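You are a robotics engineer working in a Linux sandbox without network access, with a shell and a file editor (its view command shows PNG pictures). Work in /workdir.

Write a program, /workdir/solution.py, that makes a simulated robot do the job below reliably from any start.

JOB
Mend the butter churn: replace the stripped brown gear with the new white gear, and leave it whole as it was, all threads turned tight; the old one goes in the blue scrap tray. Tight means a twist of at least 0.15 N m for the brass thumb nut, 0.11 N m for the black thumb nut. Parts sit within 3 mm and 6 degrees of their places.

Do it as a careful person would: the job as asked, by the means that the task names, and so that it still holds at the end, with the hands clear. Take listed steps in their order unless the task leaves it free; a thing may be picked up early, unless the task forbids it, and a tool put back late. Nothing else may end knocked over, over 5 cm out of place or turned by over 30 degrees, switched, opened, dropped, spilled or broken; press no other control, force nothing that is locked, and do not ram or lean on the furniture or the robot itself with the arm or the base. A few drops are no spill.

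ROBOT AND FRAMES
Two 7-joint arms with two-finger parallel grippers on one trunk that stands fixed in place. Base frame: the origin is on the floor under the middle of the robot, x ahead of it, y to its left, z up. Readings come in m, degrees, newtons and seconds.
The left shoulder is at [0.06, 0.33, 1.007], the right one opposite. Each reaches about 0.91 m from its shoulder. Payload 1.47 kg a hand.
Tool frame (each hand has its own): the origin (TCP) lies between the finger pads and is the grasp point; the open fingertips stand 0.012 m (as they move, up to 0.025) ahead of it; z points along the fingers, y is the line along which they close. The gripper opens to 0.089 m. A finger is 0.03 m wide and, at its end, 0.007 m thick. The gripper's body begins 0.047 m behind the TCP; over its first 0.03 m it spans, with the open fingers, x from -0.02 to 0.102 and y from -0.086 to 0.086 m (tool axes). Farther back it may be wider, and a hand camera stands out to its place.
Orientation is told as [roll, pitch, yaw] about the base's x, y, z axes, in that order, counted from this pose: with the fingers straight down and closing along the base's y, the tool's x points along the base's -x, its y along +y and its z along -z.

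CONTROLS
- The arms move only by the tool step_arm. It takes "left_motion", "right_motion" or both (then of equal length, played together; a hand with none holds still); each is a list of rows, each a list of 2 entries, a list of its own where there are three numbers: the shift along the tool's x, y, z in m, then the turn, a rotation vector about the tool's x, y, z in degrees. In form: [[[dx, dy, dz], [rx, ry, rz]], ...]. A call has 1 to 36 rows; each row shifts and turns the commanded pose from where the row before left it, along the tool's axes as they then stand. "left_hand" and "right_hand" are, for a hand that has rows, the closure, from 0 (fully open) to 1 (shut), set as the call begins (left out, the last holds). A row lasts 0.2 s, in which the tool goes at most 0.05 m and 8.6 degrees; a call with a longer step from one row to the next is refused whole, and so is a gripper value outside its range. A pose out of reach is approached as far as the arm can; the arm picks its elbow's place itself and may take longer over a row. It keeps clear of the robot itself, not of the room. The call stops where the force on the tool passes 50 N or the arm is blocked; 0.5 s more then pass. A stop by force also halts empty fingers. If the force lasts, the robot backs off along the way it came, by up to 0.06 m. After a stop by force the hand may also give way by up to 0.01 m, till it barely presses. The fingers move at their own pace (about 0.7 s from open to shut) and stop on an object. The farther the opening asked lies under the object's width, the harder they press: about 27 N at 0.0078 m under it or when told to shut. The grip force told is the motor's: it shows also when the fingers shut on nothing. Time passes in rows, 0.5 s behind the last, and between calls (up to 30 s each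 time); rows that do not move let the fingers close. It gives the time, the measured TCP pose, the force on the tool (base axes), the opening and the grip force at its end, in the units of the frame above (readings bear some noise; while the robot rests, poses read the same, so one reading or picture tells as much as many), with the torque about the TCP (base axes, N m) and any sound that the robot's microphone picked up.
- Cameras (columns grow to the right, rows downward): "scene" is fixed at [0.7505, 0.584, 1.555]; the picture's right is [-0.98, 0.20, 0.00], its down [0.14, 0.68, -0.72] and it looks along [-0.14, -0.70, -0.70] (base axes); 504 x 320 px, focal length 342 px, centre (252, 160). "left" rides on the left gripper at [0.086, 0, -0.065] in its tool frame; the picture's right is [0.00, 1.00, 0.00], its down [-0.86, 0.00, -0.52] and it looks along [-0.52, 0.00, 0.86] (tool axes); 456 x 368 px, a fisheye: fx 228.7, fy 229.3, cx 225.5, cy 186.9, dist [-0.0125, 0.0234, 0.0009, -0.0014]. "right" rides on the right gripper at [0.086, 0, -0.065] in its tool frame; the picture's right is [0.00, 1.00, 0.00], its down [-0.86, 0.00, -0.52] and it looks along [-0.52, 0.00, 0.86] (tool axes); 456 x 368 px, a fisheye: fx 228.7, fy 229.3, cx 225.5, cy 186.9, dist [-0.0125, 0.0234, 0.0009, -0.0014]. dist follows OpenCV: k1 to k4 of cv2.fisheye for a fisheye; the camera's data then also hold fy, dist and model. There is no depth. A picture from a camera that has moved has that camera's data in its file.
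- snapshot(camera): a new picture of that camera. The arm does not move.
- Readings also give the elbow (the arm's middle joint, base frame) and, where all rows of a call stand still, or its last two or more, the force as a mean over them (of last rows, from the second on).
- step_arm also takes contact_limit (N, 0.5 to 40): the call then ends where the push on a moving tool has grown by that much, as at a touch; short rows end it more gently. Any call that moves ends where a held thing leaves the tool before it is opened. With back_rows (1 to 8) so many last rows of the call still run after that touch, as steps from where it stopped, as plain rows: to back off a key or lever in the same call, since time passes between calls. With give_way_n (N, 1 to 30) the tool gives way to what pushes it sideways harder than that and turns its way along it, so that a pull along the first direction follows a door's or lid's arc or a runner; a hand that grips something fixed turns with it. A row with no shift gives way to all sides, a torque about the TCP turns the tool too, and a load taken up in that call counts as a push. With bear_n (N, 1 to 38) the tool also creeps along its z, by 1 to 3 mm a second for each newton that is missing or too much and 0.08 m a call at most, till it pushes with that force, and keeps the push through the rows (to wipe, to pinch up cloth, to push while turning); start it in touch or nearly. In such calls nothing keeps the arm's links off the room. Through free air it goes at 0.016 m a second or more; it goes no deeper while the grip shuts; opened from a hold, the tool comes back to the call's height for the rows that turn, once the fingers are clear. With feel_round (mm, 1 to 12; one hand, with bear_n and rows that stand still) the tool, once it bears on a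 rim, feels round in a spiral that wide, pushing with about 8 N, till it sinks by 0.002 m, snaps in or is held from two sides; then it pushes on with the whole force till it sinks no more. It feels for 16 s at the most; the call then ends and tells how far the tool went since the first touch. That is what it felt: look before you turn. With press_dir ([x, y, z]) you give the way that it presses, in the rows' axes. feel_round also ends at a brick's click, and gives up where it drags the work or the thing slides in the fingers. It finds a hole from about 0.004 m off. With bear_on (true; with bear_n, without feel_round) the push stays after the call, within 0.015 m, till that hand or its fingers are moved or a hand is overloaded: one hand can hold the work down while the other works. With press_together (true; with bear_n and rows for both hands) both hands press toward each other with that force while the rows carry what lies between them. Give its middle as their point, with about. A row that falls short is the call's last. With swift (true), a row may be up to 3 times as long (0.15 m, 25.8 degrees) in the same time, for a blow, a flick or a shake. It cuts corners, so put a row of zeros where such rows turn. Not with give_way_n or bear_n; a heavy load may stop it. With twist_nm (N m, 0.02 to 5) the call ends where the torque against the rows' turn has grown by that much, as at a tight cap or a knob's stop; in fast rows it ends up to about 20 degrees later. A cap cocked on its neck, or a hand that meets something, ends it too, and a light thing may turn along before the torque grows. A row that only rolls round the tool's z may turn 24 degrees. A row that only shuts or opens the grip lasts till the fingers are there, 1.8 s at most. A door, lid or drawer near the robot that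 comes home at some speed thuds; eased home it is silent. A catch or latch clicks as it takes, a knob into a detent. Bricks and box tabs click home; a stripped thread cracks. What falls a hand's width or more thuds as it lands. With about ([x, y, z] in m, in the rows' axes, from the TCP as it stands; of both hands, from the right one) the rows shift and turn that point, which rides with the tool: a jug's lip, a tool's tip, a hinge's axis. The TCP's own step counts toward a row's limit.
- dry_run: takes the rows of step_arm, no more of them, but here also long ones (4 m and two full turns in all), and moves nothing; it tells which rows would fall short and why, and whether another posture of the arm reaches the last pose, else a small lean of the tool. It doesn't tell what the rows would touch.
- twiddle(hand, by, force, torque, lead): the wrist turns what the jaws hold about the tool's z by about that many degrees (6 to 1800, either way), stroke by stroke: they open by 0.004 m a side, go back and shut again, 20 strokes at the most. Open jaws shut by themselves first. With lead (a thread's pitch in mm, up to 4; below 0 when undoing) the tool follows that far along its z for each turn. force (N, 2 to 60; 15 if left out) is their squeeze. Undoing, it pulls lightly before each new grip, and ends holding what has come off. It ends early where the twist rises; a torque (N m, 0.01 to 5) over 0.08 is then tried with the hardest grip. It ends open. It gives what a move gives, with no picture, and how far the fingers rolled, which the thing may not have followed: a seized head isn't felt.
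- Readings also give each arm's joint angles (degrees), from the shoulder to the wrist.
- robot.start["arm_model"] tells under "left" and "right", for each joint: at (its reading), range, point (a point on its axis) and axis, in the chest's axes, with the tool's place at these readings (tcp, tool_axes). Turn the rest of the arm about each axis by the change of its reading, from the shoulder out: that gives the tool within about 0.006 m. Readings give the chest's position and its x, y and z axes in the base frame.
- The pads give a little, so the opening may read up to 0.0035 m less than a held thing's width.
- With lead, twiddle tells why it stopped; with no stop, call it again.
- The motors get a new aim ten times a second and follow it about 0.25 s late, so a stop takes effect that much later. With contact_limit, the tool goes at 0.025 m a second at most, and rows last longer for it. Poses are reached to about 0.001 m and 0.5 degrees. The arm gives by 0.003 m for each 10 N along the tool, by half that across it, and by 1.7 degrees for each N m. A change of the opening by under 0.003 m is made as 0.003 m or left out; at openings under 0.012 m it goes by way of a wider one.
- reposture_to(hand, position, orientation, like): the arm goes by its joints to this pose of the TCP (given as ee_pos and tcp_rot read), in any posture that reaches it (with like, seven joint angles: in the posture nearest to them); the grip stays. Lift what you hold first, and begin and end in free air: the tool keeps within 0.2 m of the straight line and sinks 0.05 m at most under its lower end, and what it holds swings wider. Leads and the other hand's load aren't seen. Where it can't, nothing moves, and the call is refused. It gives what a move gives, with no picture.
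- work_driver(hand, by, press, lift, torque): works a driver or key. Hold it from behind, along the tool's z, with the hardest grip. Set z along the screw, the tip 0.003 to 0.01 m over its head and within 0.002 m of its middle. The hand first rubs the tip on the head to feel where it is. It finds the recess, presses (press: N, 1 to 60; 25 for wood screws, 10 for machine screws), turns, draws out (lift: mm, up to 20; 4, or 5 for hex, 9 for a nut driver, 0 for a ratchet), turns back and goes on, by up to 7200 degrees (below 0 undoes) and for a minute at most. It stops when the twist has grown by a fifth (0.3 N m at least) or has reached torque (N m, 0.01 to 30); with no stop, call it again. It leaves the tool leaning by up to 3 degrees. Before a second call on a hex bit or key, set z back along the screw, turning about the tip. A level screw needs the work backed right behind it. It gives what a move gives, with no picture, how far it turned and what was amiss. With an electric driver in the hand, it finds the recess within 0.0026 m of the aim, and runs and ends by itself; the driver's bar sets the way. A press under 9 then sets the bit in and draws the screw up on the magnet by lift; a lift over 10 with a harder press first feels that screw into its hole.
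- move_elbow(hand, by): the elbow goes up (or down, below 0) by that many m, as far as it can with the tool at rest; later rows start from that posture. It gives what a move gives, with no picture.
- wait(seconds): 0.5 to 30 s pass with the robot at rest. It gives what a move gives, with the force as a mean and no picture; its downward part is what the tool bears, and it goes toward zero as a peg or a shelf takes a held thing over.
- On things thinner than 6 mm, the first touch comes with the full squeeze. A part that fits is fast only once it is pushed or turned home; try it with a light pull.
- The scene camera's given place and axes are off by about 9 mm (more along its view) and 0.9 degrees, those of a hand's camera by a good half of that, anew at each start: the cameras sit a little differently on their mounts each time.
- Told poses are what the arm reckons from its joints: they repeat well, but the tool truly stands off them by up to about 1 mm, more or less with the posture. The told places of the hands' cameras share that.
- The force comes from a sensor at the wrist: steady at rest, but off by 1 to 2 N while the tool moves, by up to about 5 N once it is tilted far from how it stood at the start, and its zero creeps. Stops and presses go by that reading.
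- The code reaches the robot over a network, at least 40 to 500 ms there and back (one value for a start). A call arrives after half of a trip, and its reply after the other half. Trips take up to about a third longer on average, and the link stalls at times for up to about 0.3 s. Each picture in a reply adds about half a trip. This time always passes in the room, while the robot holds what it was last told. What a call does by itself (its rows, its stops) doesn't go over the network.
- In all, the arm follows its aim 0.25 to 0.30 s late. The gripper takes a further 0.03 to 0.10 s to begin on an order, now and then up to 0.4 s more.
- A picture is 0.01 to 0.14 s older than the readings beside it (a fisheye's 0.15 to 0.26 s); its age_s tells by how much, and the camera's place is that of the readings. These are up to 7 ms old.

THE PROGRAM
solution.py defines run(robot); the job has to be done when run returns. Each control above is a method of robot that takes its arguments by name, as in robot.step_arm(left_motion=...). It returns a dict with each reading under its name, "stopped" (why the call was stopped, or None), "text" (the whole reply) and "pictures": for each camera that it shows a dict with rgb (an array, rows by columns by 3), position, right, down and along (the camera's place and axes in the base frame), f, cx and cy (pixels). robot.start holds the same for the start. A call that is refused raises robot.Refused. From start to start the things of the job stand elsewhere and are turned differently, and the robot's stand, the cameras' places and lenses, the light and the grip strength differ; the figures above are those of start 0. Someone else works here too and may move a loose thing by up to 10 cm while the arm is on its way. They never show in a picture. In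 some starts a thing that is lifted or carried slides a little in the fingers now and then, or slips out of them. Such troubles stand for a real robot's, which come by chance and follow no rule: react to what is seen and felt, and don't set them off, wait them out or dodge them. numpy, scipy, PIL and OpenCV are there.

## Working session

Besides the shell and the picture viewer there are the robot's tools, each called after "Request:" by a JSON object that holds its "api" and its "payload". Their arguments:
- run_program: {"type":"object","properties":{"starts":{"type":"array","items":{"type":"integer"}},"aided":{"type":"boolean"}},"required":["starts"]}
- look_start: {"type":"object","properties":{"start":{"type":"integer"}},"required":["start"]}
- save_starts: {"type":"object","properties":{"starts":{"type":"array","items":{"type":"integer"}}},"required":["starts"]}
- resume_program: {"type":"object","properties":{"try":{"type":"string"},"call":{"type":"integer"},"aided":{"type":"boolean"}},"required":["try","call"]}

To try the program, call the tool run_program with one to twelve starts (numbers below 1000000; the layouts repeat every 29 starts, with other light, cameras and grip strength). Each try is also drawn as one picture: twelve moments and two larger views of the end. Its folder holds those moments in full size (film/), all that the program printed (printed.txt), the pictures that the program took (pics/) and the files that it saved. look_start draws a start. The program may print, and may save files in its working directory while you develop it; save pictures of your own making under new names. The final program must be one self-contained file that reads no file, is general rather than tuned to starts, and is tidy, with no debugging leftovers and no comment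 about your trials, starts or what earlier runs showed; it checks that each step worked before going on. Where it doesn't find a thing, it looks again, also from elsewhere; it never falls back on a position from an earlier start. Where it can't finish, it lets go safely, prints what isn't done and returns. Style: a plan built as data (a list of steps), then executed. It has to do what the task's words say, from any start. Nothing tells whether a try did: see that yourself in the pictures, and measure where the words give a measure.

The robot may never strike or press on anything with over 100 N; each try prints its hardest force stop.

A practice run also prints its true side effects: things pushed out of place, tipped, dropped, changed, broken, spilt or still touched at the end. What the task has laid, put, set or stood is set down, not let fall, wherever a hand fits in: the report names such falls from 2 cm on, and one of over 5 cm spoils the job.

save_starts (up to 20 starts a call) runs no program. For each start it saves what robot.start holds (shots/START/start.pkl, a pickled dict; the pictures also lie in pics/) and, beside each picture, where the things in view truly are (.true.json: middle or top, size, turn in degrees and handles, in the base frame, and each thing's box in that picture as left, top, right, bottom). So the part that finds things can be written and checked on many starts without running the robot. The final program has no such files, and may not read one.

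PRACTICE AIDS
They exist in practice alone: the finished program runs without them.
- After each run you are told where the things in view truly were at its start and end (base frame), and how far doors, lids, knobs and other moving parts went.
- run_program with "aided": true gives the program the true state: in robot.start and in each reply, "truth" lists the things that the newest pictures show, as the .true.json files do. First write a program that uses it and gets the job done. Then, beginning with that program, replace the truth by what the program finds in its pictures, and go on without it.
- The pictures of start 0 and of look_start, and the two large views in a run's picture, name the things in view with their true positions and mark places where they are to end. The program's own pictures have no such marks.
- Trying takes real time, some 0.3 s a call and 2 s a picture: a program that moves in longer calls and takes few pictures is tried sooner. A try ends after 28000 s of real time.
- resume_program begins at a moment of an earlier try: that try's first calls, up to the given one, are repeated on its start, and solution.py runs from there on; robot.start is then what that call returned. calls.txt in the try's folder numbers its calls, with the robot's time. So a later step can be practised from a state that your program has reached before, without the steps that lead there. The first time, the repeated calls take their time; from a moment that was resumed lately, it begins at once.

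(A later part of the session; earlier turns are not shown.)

View /tmp/m.png

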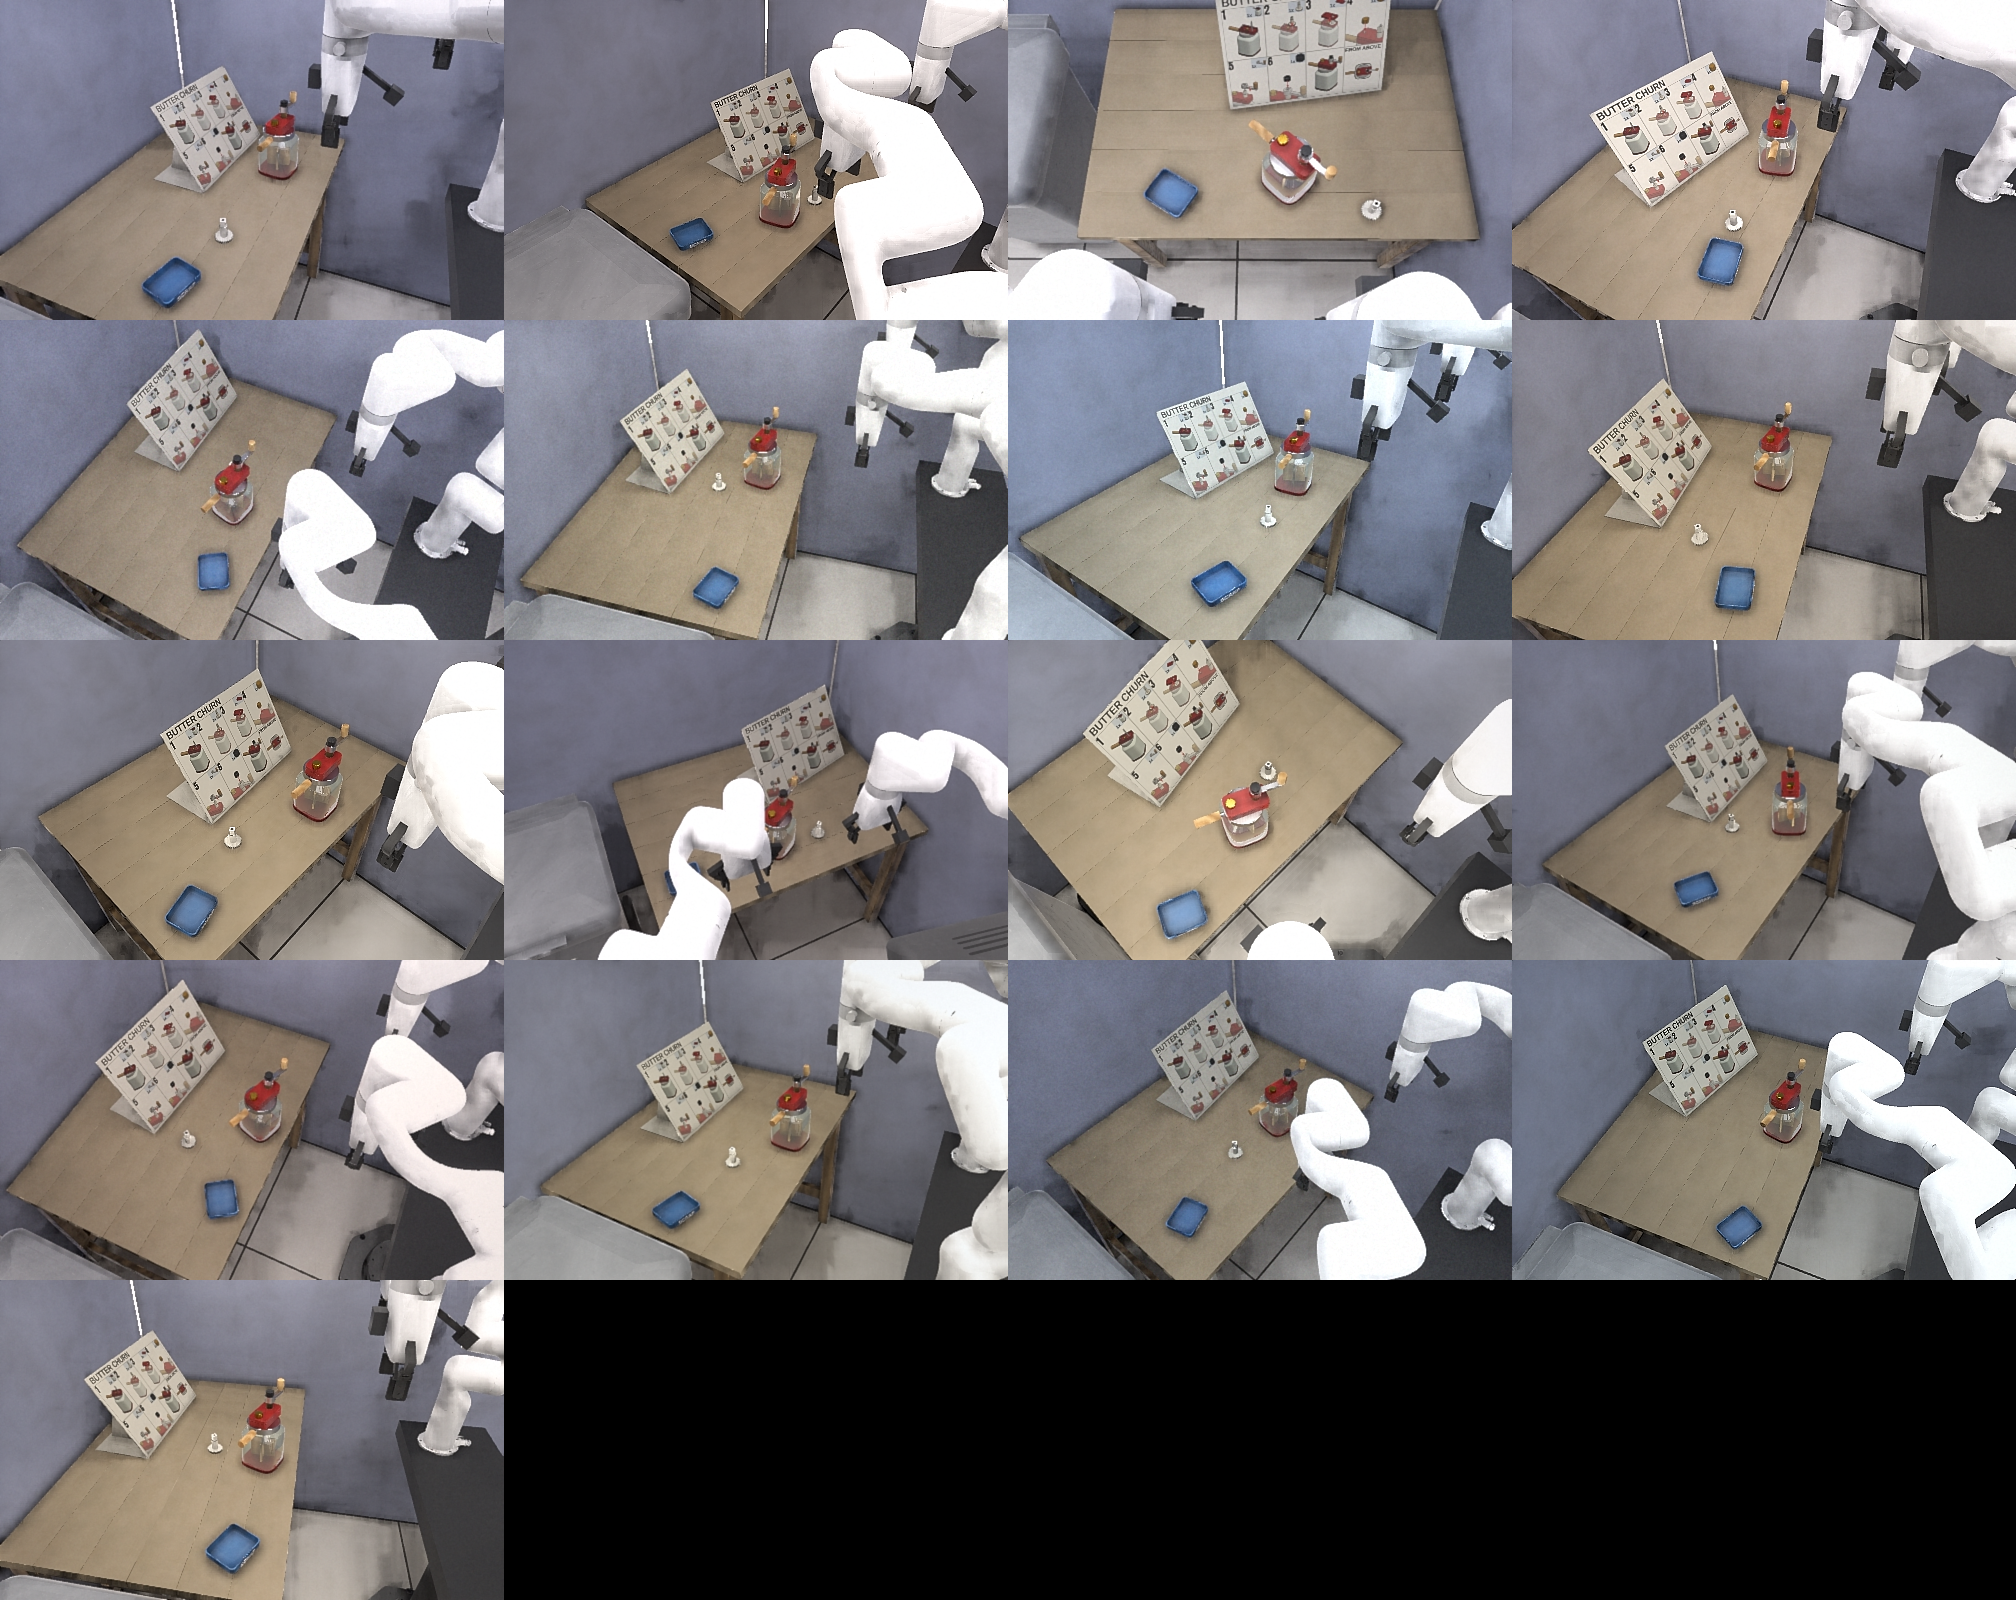

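```bash
mkdir -p /workdir/dev && cd /workdir && cat > dev/base.py <<'EOF'
import numpy as np, cv2, pickle
from scipy.spatial.transform import Rotation as Rot
R0=np.diag([-1.,1,-1])
def rpy(r,p,y): return Rot.from_euler('xyz',[r,p,y],degrees=True).as_matrix()@R0
CAMP=np.array([0.086,0,-0.065]); CAMA=np.array([-0.5174,0,0.8557])
class B:
    def __init__(s,robot):
        s.r=robot; s.last=robot.start; s.n=0
    def pose(s,h):
        return np.array(s.last[h+'_ee_pos']), rpy(*s.last[h+'_tcp_rot'])
    def rows(s,h,p,R,step=0.04,ang=8.0,start=None):
        p0,Ra=start or s.pose(h)
        rv=Rot.from_matrix(Ra.T@R).as_rotvec()
        n=int(max(1,np.ceil(np.linalg.norm(p-p0)/step),np.ceil(np.degrees(np.linalg.norm(rv))/ang)))
        out=[]
        for i in range(n):
            Ri=Ra@Rot.from_rotvec(rv*i/n).as_matrix()
            out.append([list(map(float,Ri.T@(p-p0)/n)),list(map(float,np.degrees(rv/n)))])
        return out
    def call(s,name,show=True,**k):
        r=getattr(s.r,name)(**k)
        if 'time' in r: s.last=r
        if show: print('>>',name,{a:(b if 'motion' not in a else len(b)) for a,b in k.items()}); s.show(r,k.get('hand') or ('left' if 'left_motion' in k else 'right'))
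        return r
    def show(s,r,h):
        o='left' if h=='right' else 'right'
        print('   '+' | '.join(l.replace(h+'_','') for l in r['text'].split('\n') if not l.startswith(o) and not l.startswith('chest') and 'elbow' not in l))
    def go(s,h,p,R,step=0.04,ang=8.0,show=True,**k):
        rows=s.rows(h,np.array(p,float),R,step,ang)
        while rows:
            r=s.call('step_arm',show,**{h+'_motion':rows[:36]},**k); rows=rows[36:]
            if r['stopped']: break
        return r
    def grip(s,h,c,n=1):
        return s.call('step_arm',**{h+'_motion':[[[0,0,0],[0,0,0]]]*n,h+'_hand':c})
    def snap(s,cam,name):
        r=s.r.snapshot(camera=cam)
        p=r['pictures'][cam]
        pickle.dump(dict(pic=p,last={k:v for k,v in s.last.items() if k!='pictures'},truth=r.get('truth')),open(name+'.pkl','wb'))
        cv2.imwrite(name+'.png',p['rgb'][...,::-1])
        return r
    def view(s,h,target,dist,R,name):
        p=np.array(target)-R@(CAMA*dist+CAMP)
        s.go(h,p,R); return s.snap(h,name)
EOF
cat dev/base.py > solution.py; cat >> solution.py <<'EOF'
def run(robot):
    b=B(robot)
    r=b.go('right',[0.62,-0.2,1.15],rpy(0,-10,0))
    print(list(r.keys()), list(r['pictures'].keys()))
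    r=b.snap('right','v0')
    print(list(r.keys()))
    b.go('right',[0.78,-0.2,1.08],rpy(0,-15,0))
    b.snap('right','v1')
    b.go('right',[0.80,-0.2,1.0],rpy(0,-15,0))
    b.snap('right','v2')
    b.go('right',[0.70,-0.2,1.1],rpy(0,0,0))
    b.go('right',[0.62,-0.23,1.03],rpy(0,0,-16))
    b.snap('right','v3')
    b.go('right',[0.55,-0.23,1.03],rpy(0,0,-16))
    b.go('right',[0.53,-0.20,0.95],rpy(0,-40,-16))
    b.snap('right','v4')
EOF
```

```text
(no output)
```

Request:
{"api": "run_program", "payload": {"starts": [0], "aided": true}}

```text
start 0: the program ran to its end; ended at 16 s after 12 calls; force stops 0; side effects: none; picture: runs/003_start0/film.png
truly, at the start (base frame, m): butter churn middle [0.626, -0.189, 0.855], turned -106.0 degrees; new white gear middle [0.843, 0.022, 0.77], turned 73.0 degrees; gear cover middle [0.615, -0.227, 0.917], turned -106.0 degrees; churn crank middle [0.6, -0.281, 0.963], turned -106.0 degrees; brass thumb nut middle [0.626, -0.19, 0.929], turned -106.0 degrees; black thumb nut middle [0.609, -0.251, 0.969], turned -106.0 degrees; stripped brown gear middle [0.609, -0.251, 0.93], turned -106.0 degrees; churn scrap top [0.619, 0.16, 0.744], turned -95.0 degrees; blue scrap tray middle [0.619, 0.16, 0.751], turned -95.0 degrees
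truly, at the end (base frame, m): butter churn middle [0.626, -0.189, 0.855], turned -106.0 degrees; new white gear middle [0.843, 0.022, 0.77], turned 73.0 degrees; gear cover middle [0.615, -0.227, 0.917], turned -106.0 degrees; churn crank middle [0.6, -0.281, 0.963], turned -106.0 degrees; brass thumb nut middle [0.626, -0.19, 0.929], turned -106.0 degrees; black thumb nut middle [0.609, -0.251, 0.969], turned -106.0 degrees; stripped brown gear middle [0.609, -0.251, 0.93], turned -106.0 degrees; churn scrap top [0.619, 0.16, 0.744], turned -95.0 degrees; blue scrap tray middle [0.619, 0.16, 0.751], turned -95.0 degrees
motion': 5}
   time: 4.5 | ee_pos: [0.7494, -0.2001, 1.094] | tcp_rot: [-0.1, -14.3, 0.2] | force: [-0.1, 0.2, -0.2] | ft_torque: [-0.02, 0.01, 0.02] | gripper_width: 0.0888 | grip_force: 0.2 | joint angles: [176.2, -56.0, -111.2, 28.4, -61.6, 97.4, -157.1] | right hand out of reach, approached as far as the arm can: row 5 (row 5: joint 1 at its end (1 is at the shoulder); short by 0.034 m and 1.0 degrees) | right joints allow a turn about the tool's z of: [330.0, -20.0]
>> step_arm {'right_motion': 3}
   time: 7.3 | ee_pos: [0.7917, -0.1992, 1.0101] | tcp_rot: [0.1, -15.2, 0.0] | force: [-0.3, 0.5, -0.1] | ft_torque: [-0.07, -0.02, 0.0] | gripper_width: 0.0888 | grip_force: 0.1 | joint angles: [175.3, -68.3, -94.0, 28.6, -82.2, 93.2, -155.8] | right hand out of reach, approached as far as the arm can: row 3 (row 3: joint 1 at its end (1 is at the shoulder); short by 0.012 m and 0.0 degrees) | right joints allow a turn about the tool's z of: [330.0, -20.0]
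>> step_arm {'right_motion': 4}
   time: 9.1 | ee_pos: [0.7673, -0.1992, 1.0319] | tcp_rot: [0.2, -11.9, 0.0] | force: [0.0, 0.5, -0.3] | ft_torque: [-0.07, -0.01, 0.01] | gripper_width: 0.0888 | grip_force: 0.0 | joint angles: [174.9, -65.7, -93.0, 29.0, -80.2, 98.8, -155.5] | right hand out of reach, approached as far as the arm can: row 2 (row 2: joint 1 at its end (1 is at the shoulder); short by 0.031 m and 4.0 degrees) | right joints allow a turn about the tool's z of: [330.0, -20.0]
>> step_arm {'right_motion': 4}
   time: 11.7 | ee_pos: [0.6197, -0.2318, 1.0298] | tcp_rot: [-0.1, 0.2, -16.0] | force: [0.0, 0.2, -0.1] | ft_torque: [-0.02, 0.01, 0.0] | gripper_width: 0.0888 | grip_force: 0.2 | joint angles: [139.1, -61.3, -79.5, 78.4, -63.0, 104.9, -120.3] | right joints allow a turn about the tool's z of: [320.0, -50.0]
>> step_arm {'right_motion': 2}
   time: 13.4 | ee_pos: [0.5503, -0.2301, 1.0301] | tcp_rot: [-0.1, -0.2, -16.1] | force: [-0.1, -0.3, 0.1] | ft_torque: [0.03, 0.0, -0.01] | gripper_width: 0.0888 | grip_force: 0.1 | joint angles: [126.2, -61.2, -71.5, 96.8, -58.7, 102.6, -112.6] | right joints allow a turn about the tool's z of: [320.0, -70.0]
>> step_arm {'right_motion': 5}
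   time: 15.3 | ee_pos: [0.5305, -0.199, 0.9502] | tcp_rot: [0.2, -39.8, -16.2] | force: [-0.7, 1.0, 0.2] | ft_torque: [-0.11, 0.04, 0.01] | gripper_width: 0.0888 | grip_force: 0.0 | joint angles: [111.8, -59.5, -71.3, 138.7, -96.9, 80.0, -83.9] | right joints allow a turn about the tool's z of: [260.0, -90.0]
```

```bash
cd /workdir; ls runs/003_start0 runs/003_start0/pics; head -c 1500 runs/003_start0/printed.txt; cat runs/003_start0/calls.txt; cat > dev/mont.py <<'EOF'
import sys,cv2,numpy as np
# mont.py out scale cols files...
out,sc,cols=sys.argv[1],float(sys.argv[2]),int(sys.argv[3])
ims=[]
for f in sys.argv[4:]:
    crop=None
    if '@' in f: f,c=f.split('@'); crop=list(map(int,c.split(',')))
    im=cv2.imread(f)
    if crop: im=im[crop[1]:crop[3],crop[0]:crop[2]]
    im=cv2.resize(im,None,fx=sc,fy=sc,interpolation=cv2.INTER_CUBIC)
    cv2.putText(im,f.split('/')[-1][:-4],(3,14),0,0.5,(0,255,255),1)
    ims.append(im)
h=max(i.shape[0] for i in ims); w=max(i.shape[1] for i in ims)
W=np.zeros((h*((len(ims)+cols-1)//cols),w*cols,3),np.uint8)
for k,i in enumerate(ims): W[k//cols*h:k//cols*h+i.shape[0],k%cols*w:k%cols*w+i.shape[1]]=i
cv2.imwrite(out,W)
EOF
cd runs/003_start0; python3 ../../dev/mont.py /tmp/m.png 2 2 v1.png v2.png v3.png v4.png
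```

```text
runs/003_start0:
calls.txt
film
film.png
pics
printed.txt
solution.py
v0.pkl
v0.png
v1.pkl
v1.png
v2.pkl
v2.png
v3.pkl
v3.png
v4.pkl
v4.png

runs/003_start0/pics:
000_left.json
000_left.png
000_right.json
000_right.png
000_scene.json
000_scene.png
002_right.json
002_right.png
004_right.json
004_right.png
007_right.json
007_right.png
010_right.json
010_right.png
014_right.json
014_right.png
>> step_arm {'right_motion': 6}
   time: 2.1 | ee_pos: [0.6204, -0.1999, 1.1497] | tcp_rot: [0.1, -9.7, -0.1] | force: [0.0, 0.2, -0.3] | ft_torque: [-0.02, 0.03, 0.0] | gripper_width: 0.0888 | grip_force: 0.1 | joint angles: [145.6, -28.9, -107.1, 69.7, -32.8, 91.4, -149.3] | right joints allow a turn about the tool's z of: [330.0, -30.0]
['stopped', 'text', 'time', 'left_ee_pos', 'left_tcp_rot', 'left_force', 'left_ft_torque', 'left_gripper_width', 'left_grip_force', 'left_joint angles', 'left_elbow', 'right_ee_pos', 'right_tcp_rot', 'right_force', 'right_ft_torque', 'right_gripper_width', 'right_grip_force', 'right_joint angles', 'right_elbow', "right joints allow a turn about the tool's z of", 'chest position', 'chest axes', 'truth', 'pictures'] []
['stopped', 'text', 'taken', 'truth', 'pictures']
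>> step_arm {'right_motion': 5}
   time: 4.5 | ee_pos: [0.7494, -0.2001, 1.094] | tcp_rot: [-0.1, -14.3, 0.2] | force: [-0.1, 0.2, -0.2] | ft_torque: [-0.02, 0.01, 0.02] | gripper_width: 0.0888 | grip_force: 0.2 | joint angles: [176.2, -56.0, -111.2, 28.4, -61.6, 97.4, -157.1] | right hand out of reach, approached as far as the arm can: row 5 (row 5: joint 1 at its end (1 is at the shoulder); short by 0.034 m and 1.0 degrees) | right joints allow a turn about the tool's z of: [330.0, -20.0]
>> step_arm {'right_motion': 3}
   time: 7.3 | ee_pos: [0.7917, -0.1992, 1.0101] | tcp_rot: [0.1, -15.2, 0.0] | force: [-0.3, 0.5, -0.1] | ft_torque: [-0.07, -0.02, 0.0] | gripper_width: 0.081 2.1 s step_arm
2 2.4 s snapshot
3 4.5 s step_arm
4 4.8 s snapshot
5 7.3 s step_arm
6 7.6 s snapshot
7 9.1 s step_arm
8 11.7 s step_arm
9 12.0 s snapshot
10 13.4 s step_arm
11 15.3 s step_arm
12 15.6 s snapshot
```

View /tmp/m.png

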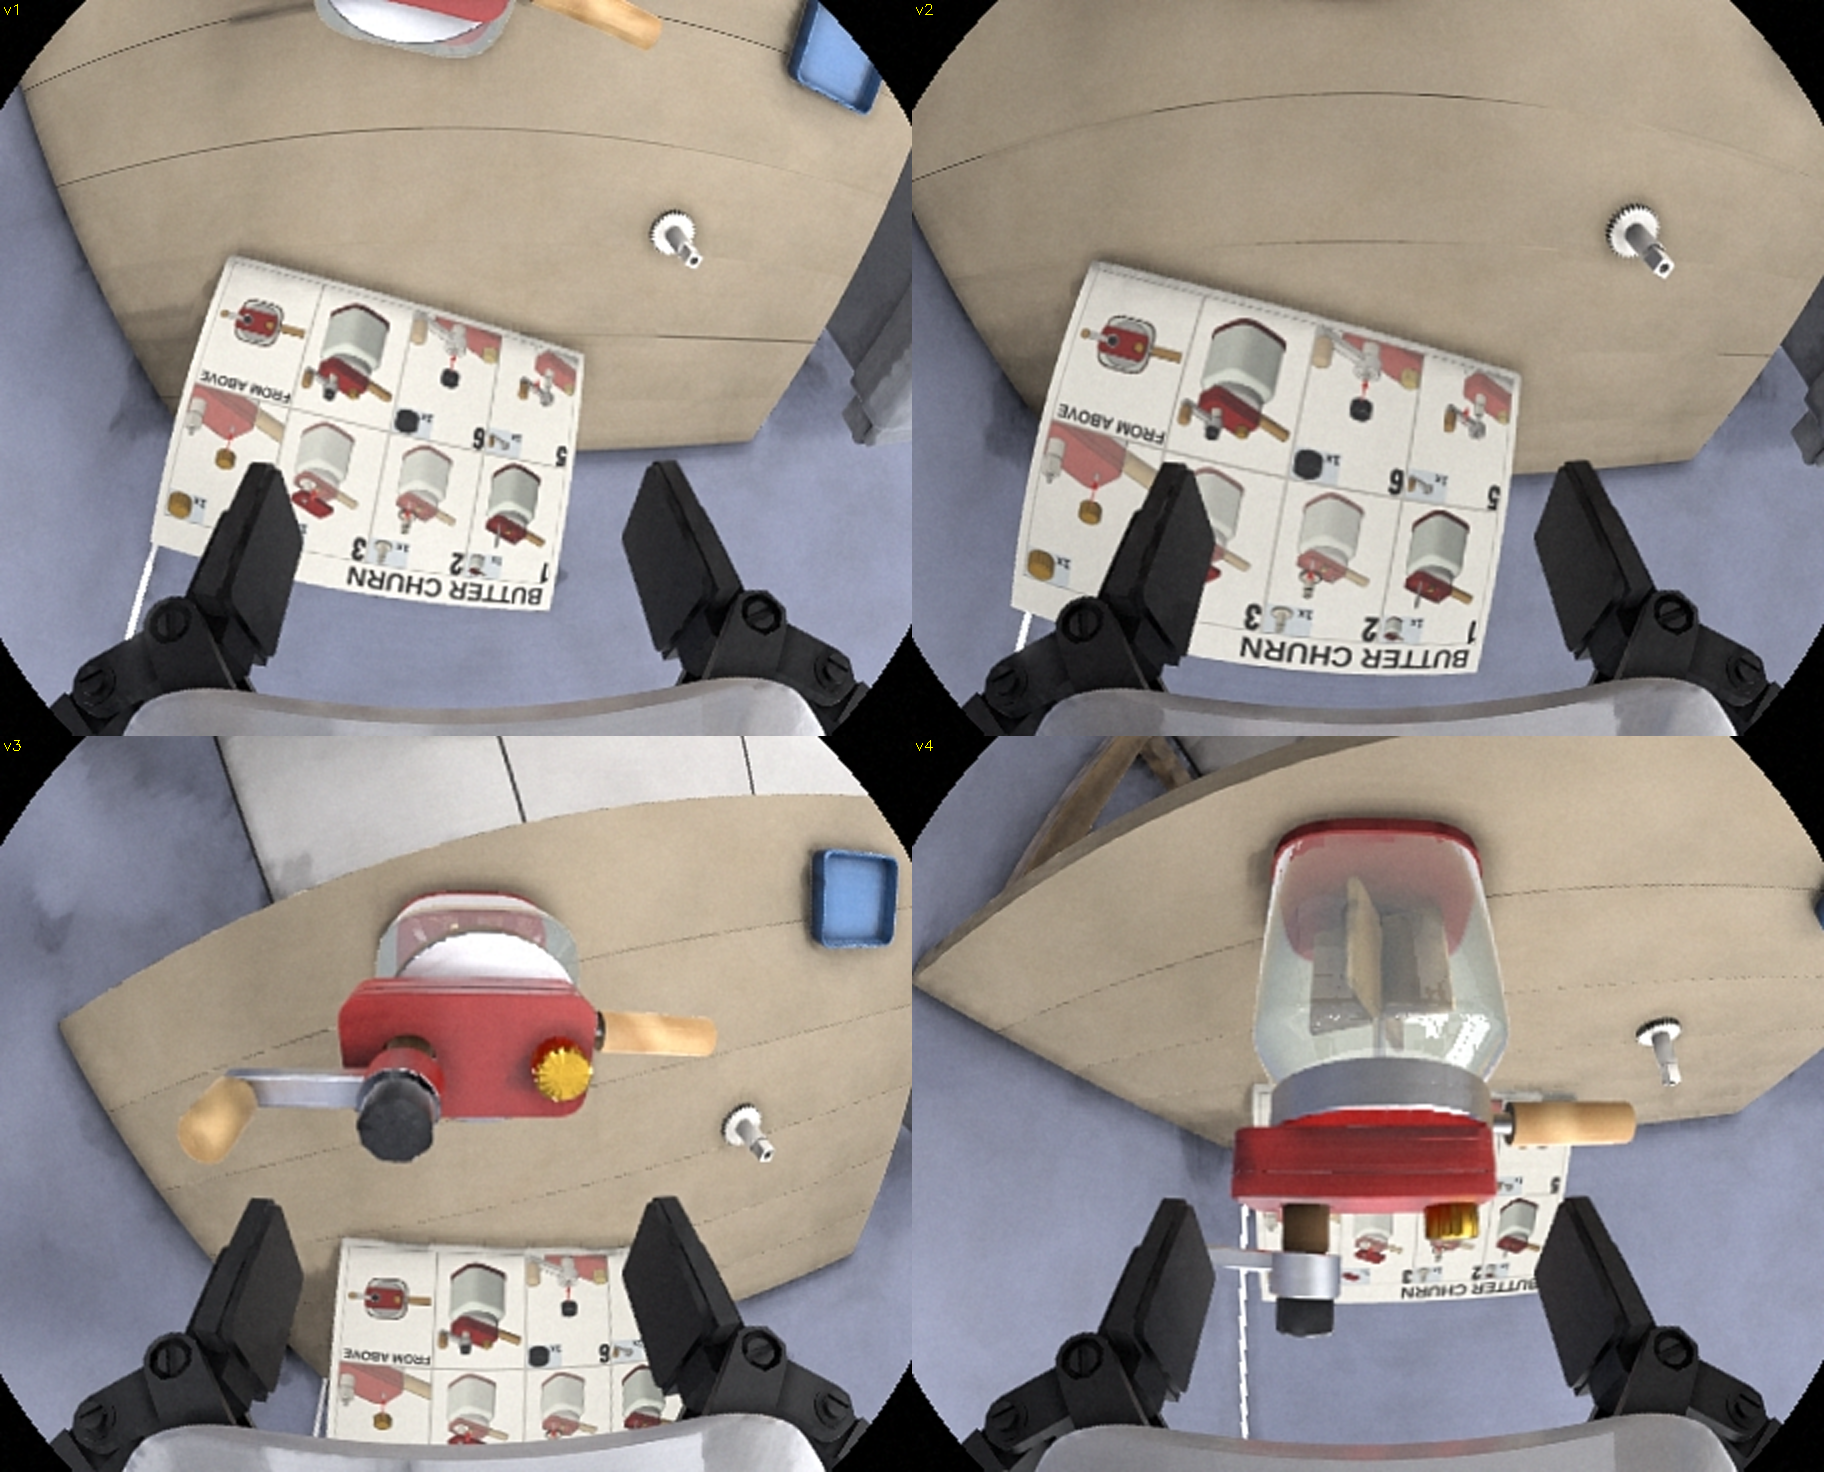

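```bash
cd /workdir && cat > dev/kin.py <<'EOF'
import numpy as np
from scipy.spatial.transform import Rotation as Rot
from scipy.optimize import least_squares
class Arm:
    def __init__(s,m,chest):
        s.at=np.radians(m['at']); s.rng=np.radians(m['range']); s.pt=np.array(m['point']); s.ax=np.array(m['axis']); s.ax/=np.linalg.norm(s.ax,axis=1)[:,None]
        s.tcp=np.array(m['tcp']); s.R=np.array(m['tool_axes']).T; s.chest=np.array(chest)
    def fk(s,q,pts=False):
        R=np.eye(3); t=np.zeros(3); P=[]
        Rs=Rot.from_rotvec(s.ax*(q-s.at)[:,None]).as_matrix()
        for i in range(7):
            P.append(R@s.pt[i]+t+s.chest)
            t=R@(s.pt[i]-Rs[i]@s.pt[i])+t; R=R@Rs[i]
        if pts: return np.array(P)
        return R@s.tcp+t+s.chest, R@s.R
    def ik(s,p,R,q0,w=1e-3):
        def f(q):
            a,b=s.fk(q)
            return np.r_[a-p,0.2*Rot.from_matrix(b.T@R).as_rotvec(),w*(q-q0)]
        r=least_squares(f,np.clip(q0,s.rng[:,0]+0.06,s.rng[:,1]-0.06),bounds=(s.rng[:,0]+0.05,s.rng[:,1]-0.05))
        return r.x,np.linalg.norm(r.fun[:6])
EOF
cat > /tmp/t.py <<'EOF'
import sys,pickle; sys.path.insert(0,'dev')
from kin import *; from base import *
np.set_printoptions(precision=3,suppress=True,linewidth=150)
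for st in [0,2]:
  d=pickle.load(open(f'shots/{st}/start.pkl','rb'))
  for h in ['right','left']:
    A=Arm(d['arm_model'][h],d['chest position'])
    print(st,h,'zero',*A.fk(np.zeros(7))); print(A.fk(np.zeros(7),True))
    y=-0.2 if h=='right' else 0.2
    for yaw in [0,-90,90,180]:
        q,e=A.ik(np.array([0.65,y,0.97]),rpy(0,0,yaw),np.radians([0,20,0,110,0,90,0]))
        print(yaw,np.degrees(q),e)
EOF
python3 /tmp/t.py | head -60
```

```text
0 right zero [-0.041 -0.33   1.889] [[-1.  0. -0.]
 [-0. -1.  0.]
 [-0.  0.  1.]]
[[ 0.06  -0.33   1.007]
 [ 0.06  -0.33   1.007]
 [ 0.06  -0.33   1.3  ]
 [ 0.112 -0.33   1.3  ]
 [ 0.035 -0.33   1.643]
 [ 0.035 -0.33   1.643]
 [-0.041 -0.33   1.74 ]]
0 [ 53.401  41.333 -61.819  78.95   36.156  80.666 172.135] 3.219900705868441e-05
-90 [ -0.155  27.484  16.753  80.701  -8.003  72.977 -72.848] 8.391087597725419e-06
90 [ 20.28   26.936 -10.417  80.782   4.918  72.725  99.501] 1.1608109059445453e-05
180 [10.041 26.64   3.146 80.808 -1.482 72.592 13.293] 4.118521023825549e-06
0 left zero [-0.041  0.33   1.889] [[-1.  0.  0.]
 [-0. -1.  0.]
 [ 0.  0.  1.]]
[[ 0.06   0.33   1.007]
 [ 0.06   0.33   1.007]
 [ 0.06   0.33   1.3  ]
 [ 0.112  0.33   1.3  ]
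 [ 0.035  0.33   1.643]
 [ 0.035  0.33   1.643]
 [-0.041  0.33   1.74 ]]
0 [ 53.355  41.349 -61.796  78.904  36.165  80.691 172.132] 3.219747216576369e-05
-90 [ 20.295  26.967 -10.423  80.726   4.934  72.751  99.506] 1.161133271836511e-05
90 [ -0.158  27.461  16.757  80.723  -7.991  72.975 -72.853] 8.392841638660295e-06
180 [10.054 26.628  3.155 80.816 -1.477 72.595 13.308] 4.1208699036957685e-06
2 right zero [-0.041 -0.33   1.889] [[-1. -0. -0.]
 [ 0. -1. -0.]
 [-0. -0.  1.]]
[[ 0.06  -0.33   1.007]
 [ 0.06  -0.33   1.007]
 [ 0.06  -0.33   1.3  ]
 [ 0.112 -0.33   1.3  ]
 [ 0.035 -0.33   1.643]
 [ 0.035 -0.33   1.643]
 [-0.041 -0.33   1.74 ]]
0 [ -11.515   30.11    32.598   80.365  -16.317   74.229 -158.009] 1.694945234808456e-05
-90 [ -0.157  27.507  16.756  80.685  -8.009  72.976 -72.843] 8.396199954243922e-06
90 [ 20.289  26.978 -10.445  80.738   4.94   72.735  99.488] 1.1609485819101917e-05
180 [10.048 26.671  3.138 80.779 -1.478 72.595 13.295] 4.131563422273711e-06
2 left zero [-0.041  0.33   1.889] [[-1.  0. -0.]
 [-0. -1.  0.]
 [-0.  0.  1.]]
[[ 0.06   0.33   1.007]
 [ 0.06   0.33   1.007]
 [ 0.06   0.33   1.3  ]
 [ 0.112  0.33   1.3  ]
 [ 0.035  0.33   1.643]
 [ 0.035  0.33   1.643]
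 [-0.041  0.33   1.74 ]]
0 [ -11.494   30.142   32.603   80.334  -16.326   74.236 -157.987] 1.6944625817110565e-05
-90 [ 20.3    26.976 -10.434  80.748   4.94   72.725  99.51 ] 1.1612412262048347e-05
90 [ -0.151  27.533  16.759  80.658  -8.01   72.98  -72.836] 8.39918174790243e-06
180 [10.05  26.668  3.142 80.794 -1.474 72.584 13.303] 4.126999475382403e-06
```

```bash
cd /workdir && cat dev/kin.py dev/base.py > dev/lib.py && cat >> dev/lib.py <<'EOF'
def rp(R): return list(map(float,Rot.from_matrix(R@R0).as_euler('xyz',degrees=True)))
def repost(b,h,p,R):
    A=Arm(b.r.start['arm_model'][h] if 'arm_model' in b.r.start else pickle.load(open('/workdir/shots/0/start.pkl','rb'))['arm_model'][h],b.last['chest position'])
    q,e=A.ik(np.array(p),R,np.radians([0,20,0,110,0,90,0]))
    return b.call('reposture_to',hand=h,position=list(map(float,p)),orientation=rp(R),like=list(map(float,np.degrees(q))))
def truth(r):
    for t in r.get('truth') or []:
        if 'centre' in t: print('      T',t['name'],t['centre'],t['yaw'],t['tilt'])
EOF
cp dev/lib.py solution.py; cat >> solution.py <<'EOF'
def run(robot):
    b=B(robot); h='right'
    repost(b,h,[0.5,-0.35,1.1],rpy(0,0,74))
    b.go(h,[0.63,-0.42,1.05],rpy(0,0,74))
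    b.go(h,[0.63,-0.42,0.78],rpy(0,0,74))
    for c in [0,0.33,0.6,0.75,1]:
        b.grip(h,c)
        b.go(h,[0.63,-0.42,0.74],rpy(0,0,74),step=0.002,contact_limit=3)
        b.call('wait',seconds=0.5)
        b.snap(h,'f%d'%(c*100))
        b.go(h,[0.63,-0.42,0.775],rpy(0,0,74))
    b.go(h,[0.63,-0.42,1.05],rpy(0,0,74))
    b.grip(h,0.5)
    b.go(h,[0.609,-0.251,1.03],rpy(0,0,74))
    truth(b.snap(h,'a0'))
    b.go(h,[0.609,-0.251,0.989],rpy(0,0,74),step=0.005,contact_limit=5)
    b.snap(h,'a1')
    b.grip(h,1)
    b.call('wait',seconds=0.5)
    b.snap(h,'a2')
    b.call('twiddle',hand=h,by=-360,lead=-1.0,torque=0.5,force=30)
    truth(b.snap(h,'a3'))
EOF
```

```text
(no output)
```

Request:
{"api": "run_program", "payload": {"starts": [0], "aided": true}}

```text
start 0: the program ran to its end; ended at 86 s after 39 calls; force stops 0; side effects: none; picture: runs/004_start0/film.png
truly, at the start (base frame, m): butter churn middle [0.626, -0.189, 0.855], turned -106.0 degrees; new white gear middle [0.843, 0.022, 0.77], turned 73.0 degrees; gear cover middle [0.615, -0.227, 0.917], turned -106.0 degrees; churn crank middle [0.6, -0.281, 0.963], turned -106.0 degrees; brass thumb nut middle [0.626, -0.19, 0.929], turned -106.0 degrees; black thumb nut middle [0.609, -0.251, 0.969], turned -106.0 degrees; stripped brown gear middle [0.609, -0.251, 0.93], turned -106.0 degrees; churn scrap top [0.619, 0.16, 0.744], turned -95.0 degrees; blue scrap tray middle [0.619, 0.16, 0.751], turned -95.0 degrees
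truly, at the end (base frame, m): butter churn middle [0.626, -0.189, 0.855], turned -106.0 degrees; new white gear middle [0.843, 0.022, 0.77], turned 73.0 degrees; gear cover middle [0.615, -0.227, 0.917], turned -106.0 degrees; churn crank middle [0.6, -0.281, 0.963], turned -105.0 degrees; brass thumb nut middle [0.626, -0.19, 0.929], turned -106.0 degrees; black thumb nut middle [0.609, -0.251, 0.97], turned -106.0 degrees; stripped brown gear middle [0.608, -0.251, 0.93], turned -105.0 degrees; churn scrap top [0.619, 0.16, 0.744], turned -95.0 degrees; blue scrap tray middle [0.619, 0.16, 0.751], turned -95.0 degrees; butter churn leaflet middle [1.032, -0.273, 0.873], turned -110.0 degrees
: 0.0439 | grip_force: 0.1 | joint angles: [6.3, 15.1, 2.3, 87.5, -0.7, 77.5, 114.8] | right joints allow a turn about the tool's z of: [60.0, -300.0]
      T butter churn [0.626, -0.189, 0.855] -106.0 0
      T new white gear [0.843, 0.022, 0.77] 73.0 0
      T gear cover [0.615, -0.227, 0.917] -106.0 0
      T churn crank [0.6, -0.281, 0.963] -106.0 3
      T brass thumb nut [0.626, -0.19, 0.929] -106.0 0
      T black thumb nut [0.609, -0.251, 0.969] -106.0 0
      T stripped brown gear [0.609, -0.251, 0.93] -106.0 0
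      T blue scrap tray [0.619, 0.16, 0.751] -95.0 0
>> step_arm {'right_motion': 9, 'contact_limit': 5}
   time: 55.6 | ee_pos: [0.6094, -0.25, 0.9891] | tcp_rot: [0.1, 0.1, 74.4] | force: [-0.1, 0.1, -0.1] | ft_torque: [-0.02, -0.01, 0.0] | gripper_width: 0.0439 | grip_force: 0.1 | joint angles: [6.4, 15.9, 2.3, 93.1, -0.6, 71.2, 114.3] | right joints allow a turn about the tool's z of: [60.0, -300.0]
>> step_arm {'right_motion': 1, 'right_hand': 1}
   time: 58.0 | ee_pos: [0.6092, -0.2495, 0.9899] | tcp_rot: [0.1, 0.0, 74.4] | force: [-2.7, 0.6, 0.2] | mean force: [-1.8, 0.41, 0.01] | ft_torque: [-0.03, 0.01, -0.01] | gripper_width: 0.0248 | grip_force: 26.6 | joint angles: [6.4, 15.9, 2.3, 93.1, -0.6, 71.2, 114.4] | right joints allow a turn about the tool's z of: [60.0, -300.0]
>> wait {'seconds': 0.5}
   time: 59.2 | ee_pos: [0.6092, -0.2495, 0.9899] | tcp_rot: [0.1, 0.0, 74.4] | force: [-2.6, 0.5, 0.1] | mean force: [-2.62, 0.58, 0.12] | ft_torque: [-0.01, 0.04, -0.01] | gripper_width: 0.0248 | grip_force: 27.1 | joint angles: [6.4, 15.9, 2.3, 93.1, -0.6, 71.2, 114.4]
>> twiddle {'hand': 'right', 'by': -360, 'lead': -1.0, 'torque': 0.5, 'force': 30}
   time: 85.4 | ee_pos: [0.6085, -0.2513, 0.9912] | tcp_rot: [-0.2, 0.2, -105.9] | force: [-0.1, 0.0, -0.2] | mean force: [-0.03, 0.1, -0.34] | ft_torque: [0.0, 0.0, 0.0] | gripper_width: 0.0375 | grip_force: 0.1 | joint angles: [-7.0, 16.3, 17.6, 93.1, -4.8, 71.5, -62.7] | fingers rolled: -360.0 | strokes: 3
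      T butter churn [0.626, -0.189, 0.855] -106.0 0
      T new white gear [0.843, 0.022, 0.77] 73.0 0
      T gear cover [0.615, -0.227, 0.917] -106.0 0
      T churn crank [0.6, -0.281, 0.963] -105.0 4
      T brass thumb nut [0.626, -0.19, 0.929] -106.0 0
      T black thumb nut [0.609, -0.251, 0.97] -106.0 0
      T stripped brown gear [0.608, -0.251, 0.93] -105.0 1
      T blue scrap tray [0.619, 0.16, 0.751] -95.0 0
      T butter churn leaflet [1.032, -0.273, 0.873] -110.0 0
```

```bash
cd /workdir/runs/004_start0; cut -c1-330 printed.txt | sed 's/| joint angles.*//' | grep -v "  T " | head -56 | grep -A1 -E "contact|wait|reposture"| grep time; grep -m2 "contact\|touch" printed.txt | tail -1;  sed -n 10p printed.txt; python3 ../../dev/mont.py /tmp/m.png 1.3 3 f33.png f75.png f100.png a0.png a2.png a3.png
```

```text
   time: 5.7 | ee_pos: [0.4997, -0.3501, 1.1003] | tcp_rot: [0.0, 0.1, 74.1] | force: [0.1, 0.2, 0.0] | ft_torque: [-0.02, 0.01, 0.0] | gripper_width: 0.0888 | grip_force: 0.1 
   time: 16.4 | ee_pos: [0.63, -0.4203, 0.7526] | tcp_rot: [-0.2, 0.1, 74.1] | force: [0.1, 0.1, 0.4] | ft_torque: [-0.04, 0.01, 0.01] | gripper_width: 0.0888 | grip_force: 0.0 
   time: 17.7 | ee_pos: [0.63, -0.4201, 0.7527] | tcp_rot: [-0.3, 0.1, 74.2] | force: [0.0, 0.1, 0.1] | mean force: [0.0, 0.08, 0.25] | ft_torque: [-0.02, 0.04, 0.01] | gripper_width: 0.0888 | grip_force: 0.0 
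   time: 23.4 | ee_pos: [0.6303, -0.4204, 0.7612] | tcp_rot: [-0.1, 0.1, 74.2] | force: [-0.3, 0.3, 0.5] | ft_torque: [-0.04, 0.02, 0.01] | gripper_width: 0.06 | grip_force: 0.4 
   time: 24.7 | ee_pos: [0.6303, -0.4204, 0.7613] | tcp_rot: [-0.1, 0.1, 74.2] | force: [0.0, 0.3, 0.1] | mean force: [-0.13, 0.28, 0.17] | ft_torque: [-0.04, 0.02, 0.01] | gripper_width: 0.06 | grip_force: 0.1 
   time: 29.9 | ee_pos: [0.6296, -0.4197, 0.7643] | tcp_rot: [-0.1, 0.1, 73.7] | force: [0.0, 0.3, 0.8] | ft_torque: [-0.01, 0.05, 0.01] | gripper_width: 0.0361 | grip_force: 0.1 
   time: 31.2 | ee_pos: [0.6296, -0.4197, 0.7644] | tcp_rot: [-0.1, 0.1, 73.6] | force: [0.1, 0.3, 0.1] | mean force: [0.01, 0.25, 0.22] | ft_torque: [-0.03, 0.04, 0.01] | gripper_width: 0.0361 | grip_force: 0.4 
   time: 36.2 | ee_pos: [0.6302, -0.4204, 0.7654] | tcp_rot: [0.4, -0.3, 74.1] | force: [-0.3, 0.1, 0.3] | ft_torque: [-0.02, -0.01, 0.01] | gripper_width: 0.0221 | grip_force: 0.0 
   time: 37.5 | ee_pos: [0.6302, -0.4204, 0.7654] | tcp_rot: [0.4, -0.3, 74.1] | force: [-0.3, 0.1, 0.2] | mean force: [-0.36, 0.21, 0.1] | ft_torque: [-0.03, -0.02, 0.0] | gripper_width: 0.0221 | grip_force: 0.0 
   time: 42.5 | ee_pos: [0.6298, -0.4197, 0.7647] | tcp_rot: [-0.1, 0.1, 74.1] | force: [-0.3, 0.4, 0.5] | ft_torque: [-0.04, -0.01, 0.01] | gripper_width: 0.0 | grip_force: 22.2 
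   time: 43.8 | ee_pos: [0.6299, -0.4197, 0.7647] | tcp_rot: [-0.1, 0.1, 74.1] | force: [-0.1, 0.4, 0.0] | mean force: [-0.19, 0.32, 0.03] | ft_torque: [-0.05, 0.02, 0.01] | gripper_width: 0.0 | grip_force: 21.8 
   time: 55.6 | ee_pos: [0.6094, -0.25, 0.9891] | tcp_rot: [0.1, 0.1, 74.4] | force: [-0.1, 0.1, -0.1] | ft_torque: [-0.02, -0.01, 0.0] | gripper_width: 0.0439 | grip_force: 0.1 
>> step_arm {'right_motion': 18, 'contact_limit': 3}
   time: 16.4 | ee_pos: [0.63, -0.4203, 0.7526] | tcp_rot: [-0.2, 0.1, 74.1] | force: [0.1, 0.1, 0.4] | ft_torque: [-0.04, 0.01, 0.01] | gripper_width: 0.0888 | grip_force: 0.0 | joint angles: [-8.6, 37.2, -0.4, 102.3, 0.2, 40.3, 96.8] | right joints allow a turn about the tool's z of: [110.0, -310.0] | stopped in row 15 (right hand): the force on the tool changed by as much as was asked; the commanded pose now lies on the row's line, as far along as the tool got
```

View /tmp/m.png

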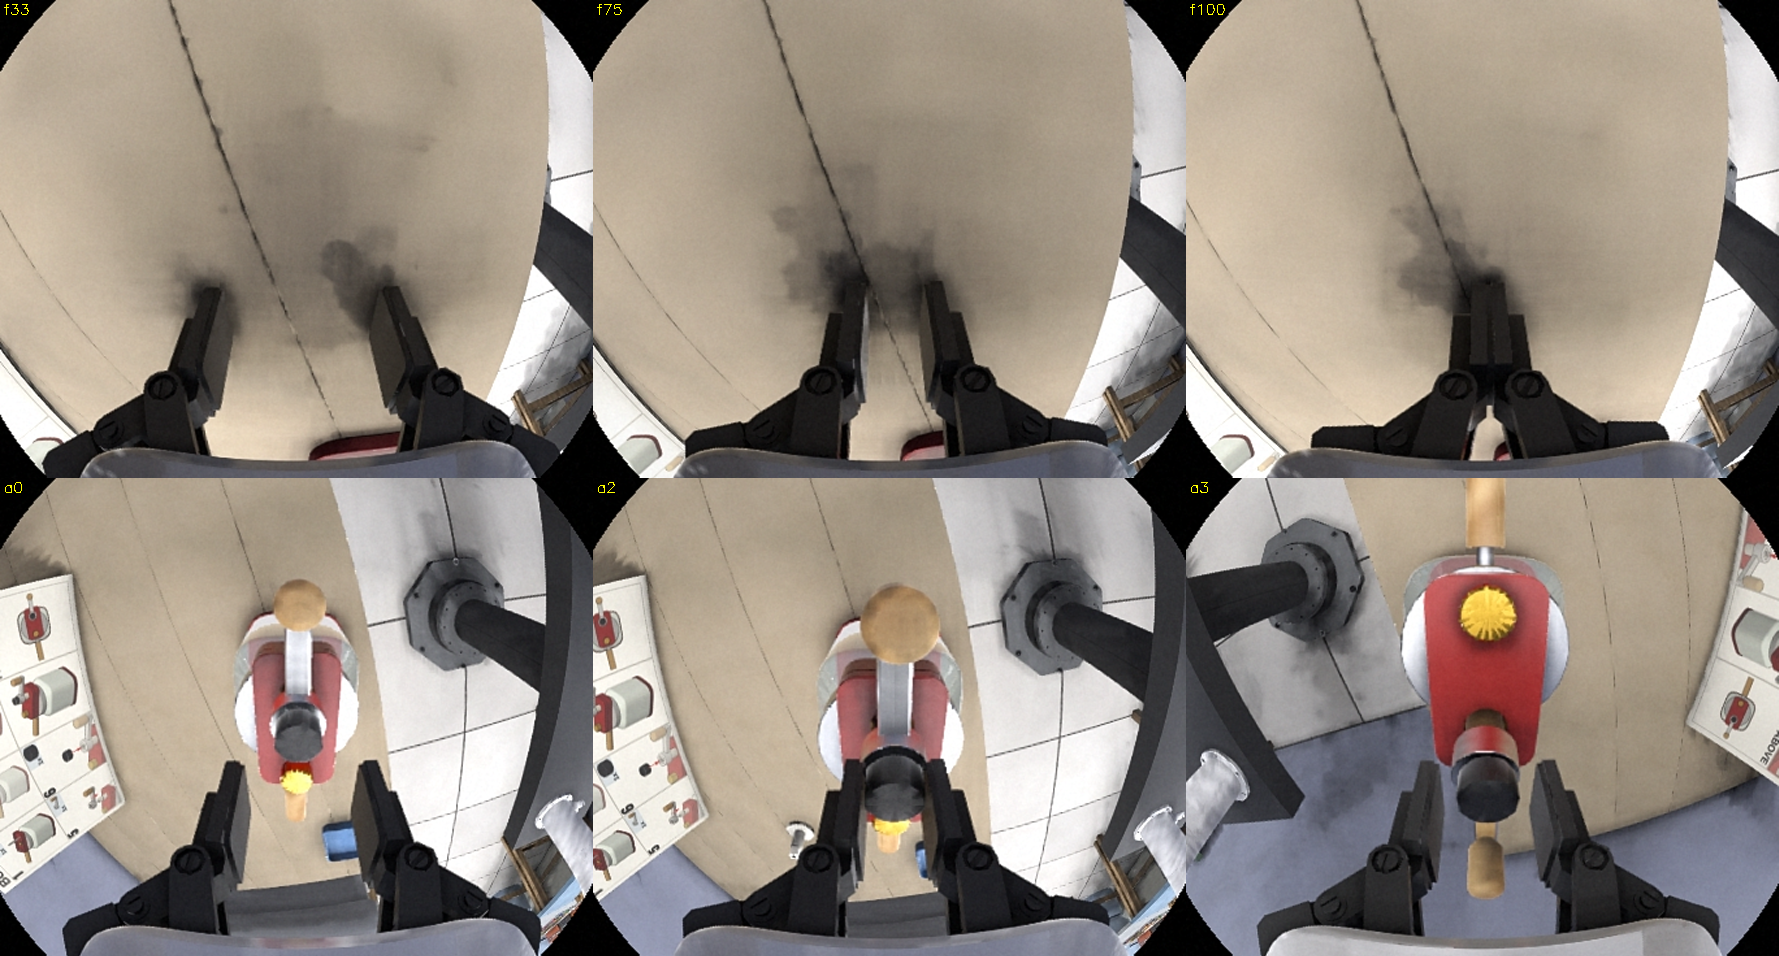

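```bash
cd /workdir && cat >> dev/lib.py <<'EOF'
def _show(s,r,h):
    o='left' if h=='right' else 'right'
    out=[]
    for l in r['text'].split('\n'):
        if l.startswith(o) or l.startswith('chest') or 'elbow' in l[:12] or 'joint angles' in l or 'joints allow' in l: continue
        out.append(l.replace(h+'_','').replace('gripper_width','w').replace('ee_pos','p').replace('tcp_rot','r').replace('ft_torque','tq').replace('grip_force','gf').replace('; the commanded pose now lies on the row\'s line, as far along as the tool got','').replace('the force on the tool changed by as much as was asked','touch'))
    print('   '+' | '.join(out).replace(', ',' '))
B.show=_show
EOF
cp dev/lib.py solution.py; cat >> solution.py <<'EOF'
def run(robot):
    b=B(robot); h='right'
    for i in range(8):
        r=b.call('twiddle',hand=h,by=-720,lead=-1.0,torque=0.5,force=30)
        rr=b.snap(h,'b%d'%i)
        print([t['centre'] for t in rr['truth'] if t['name']=='black thumb nut'])
        if r['right_grip_force']>5: break
    p,R=b.pose(h)
    b.go(h,p+[0,0,0.02],R,step=0.005)
    truth(b.snap(h,'b9'))
EOF
```

```text
(no output)
```

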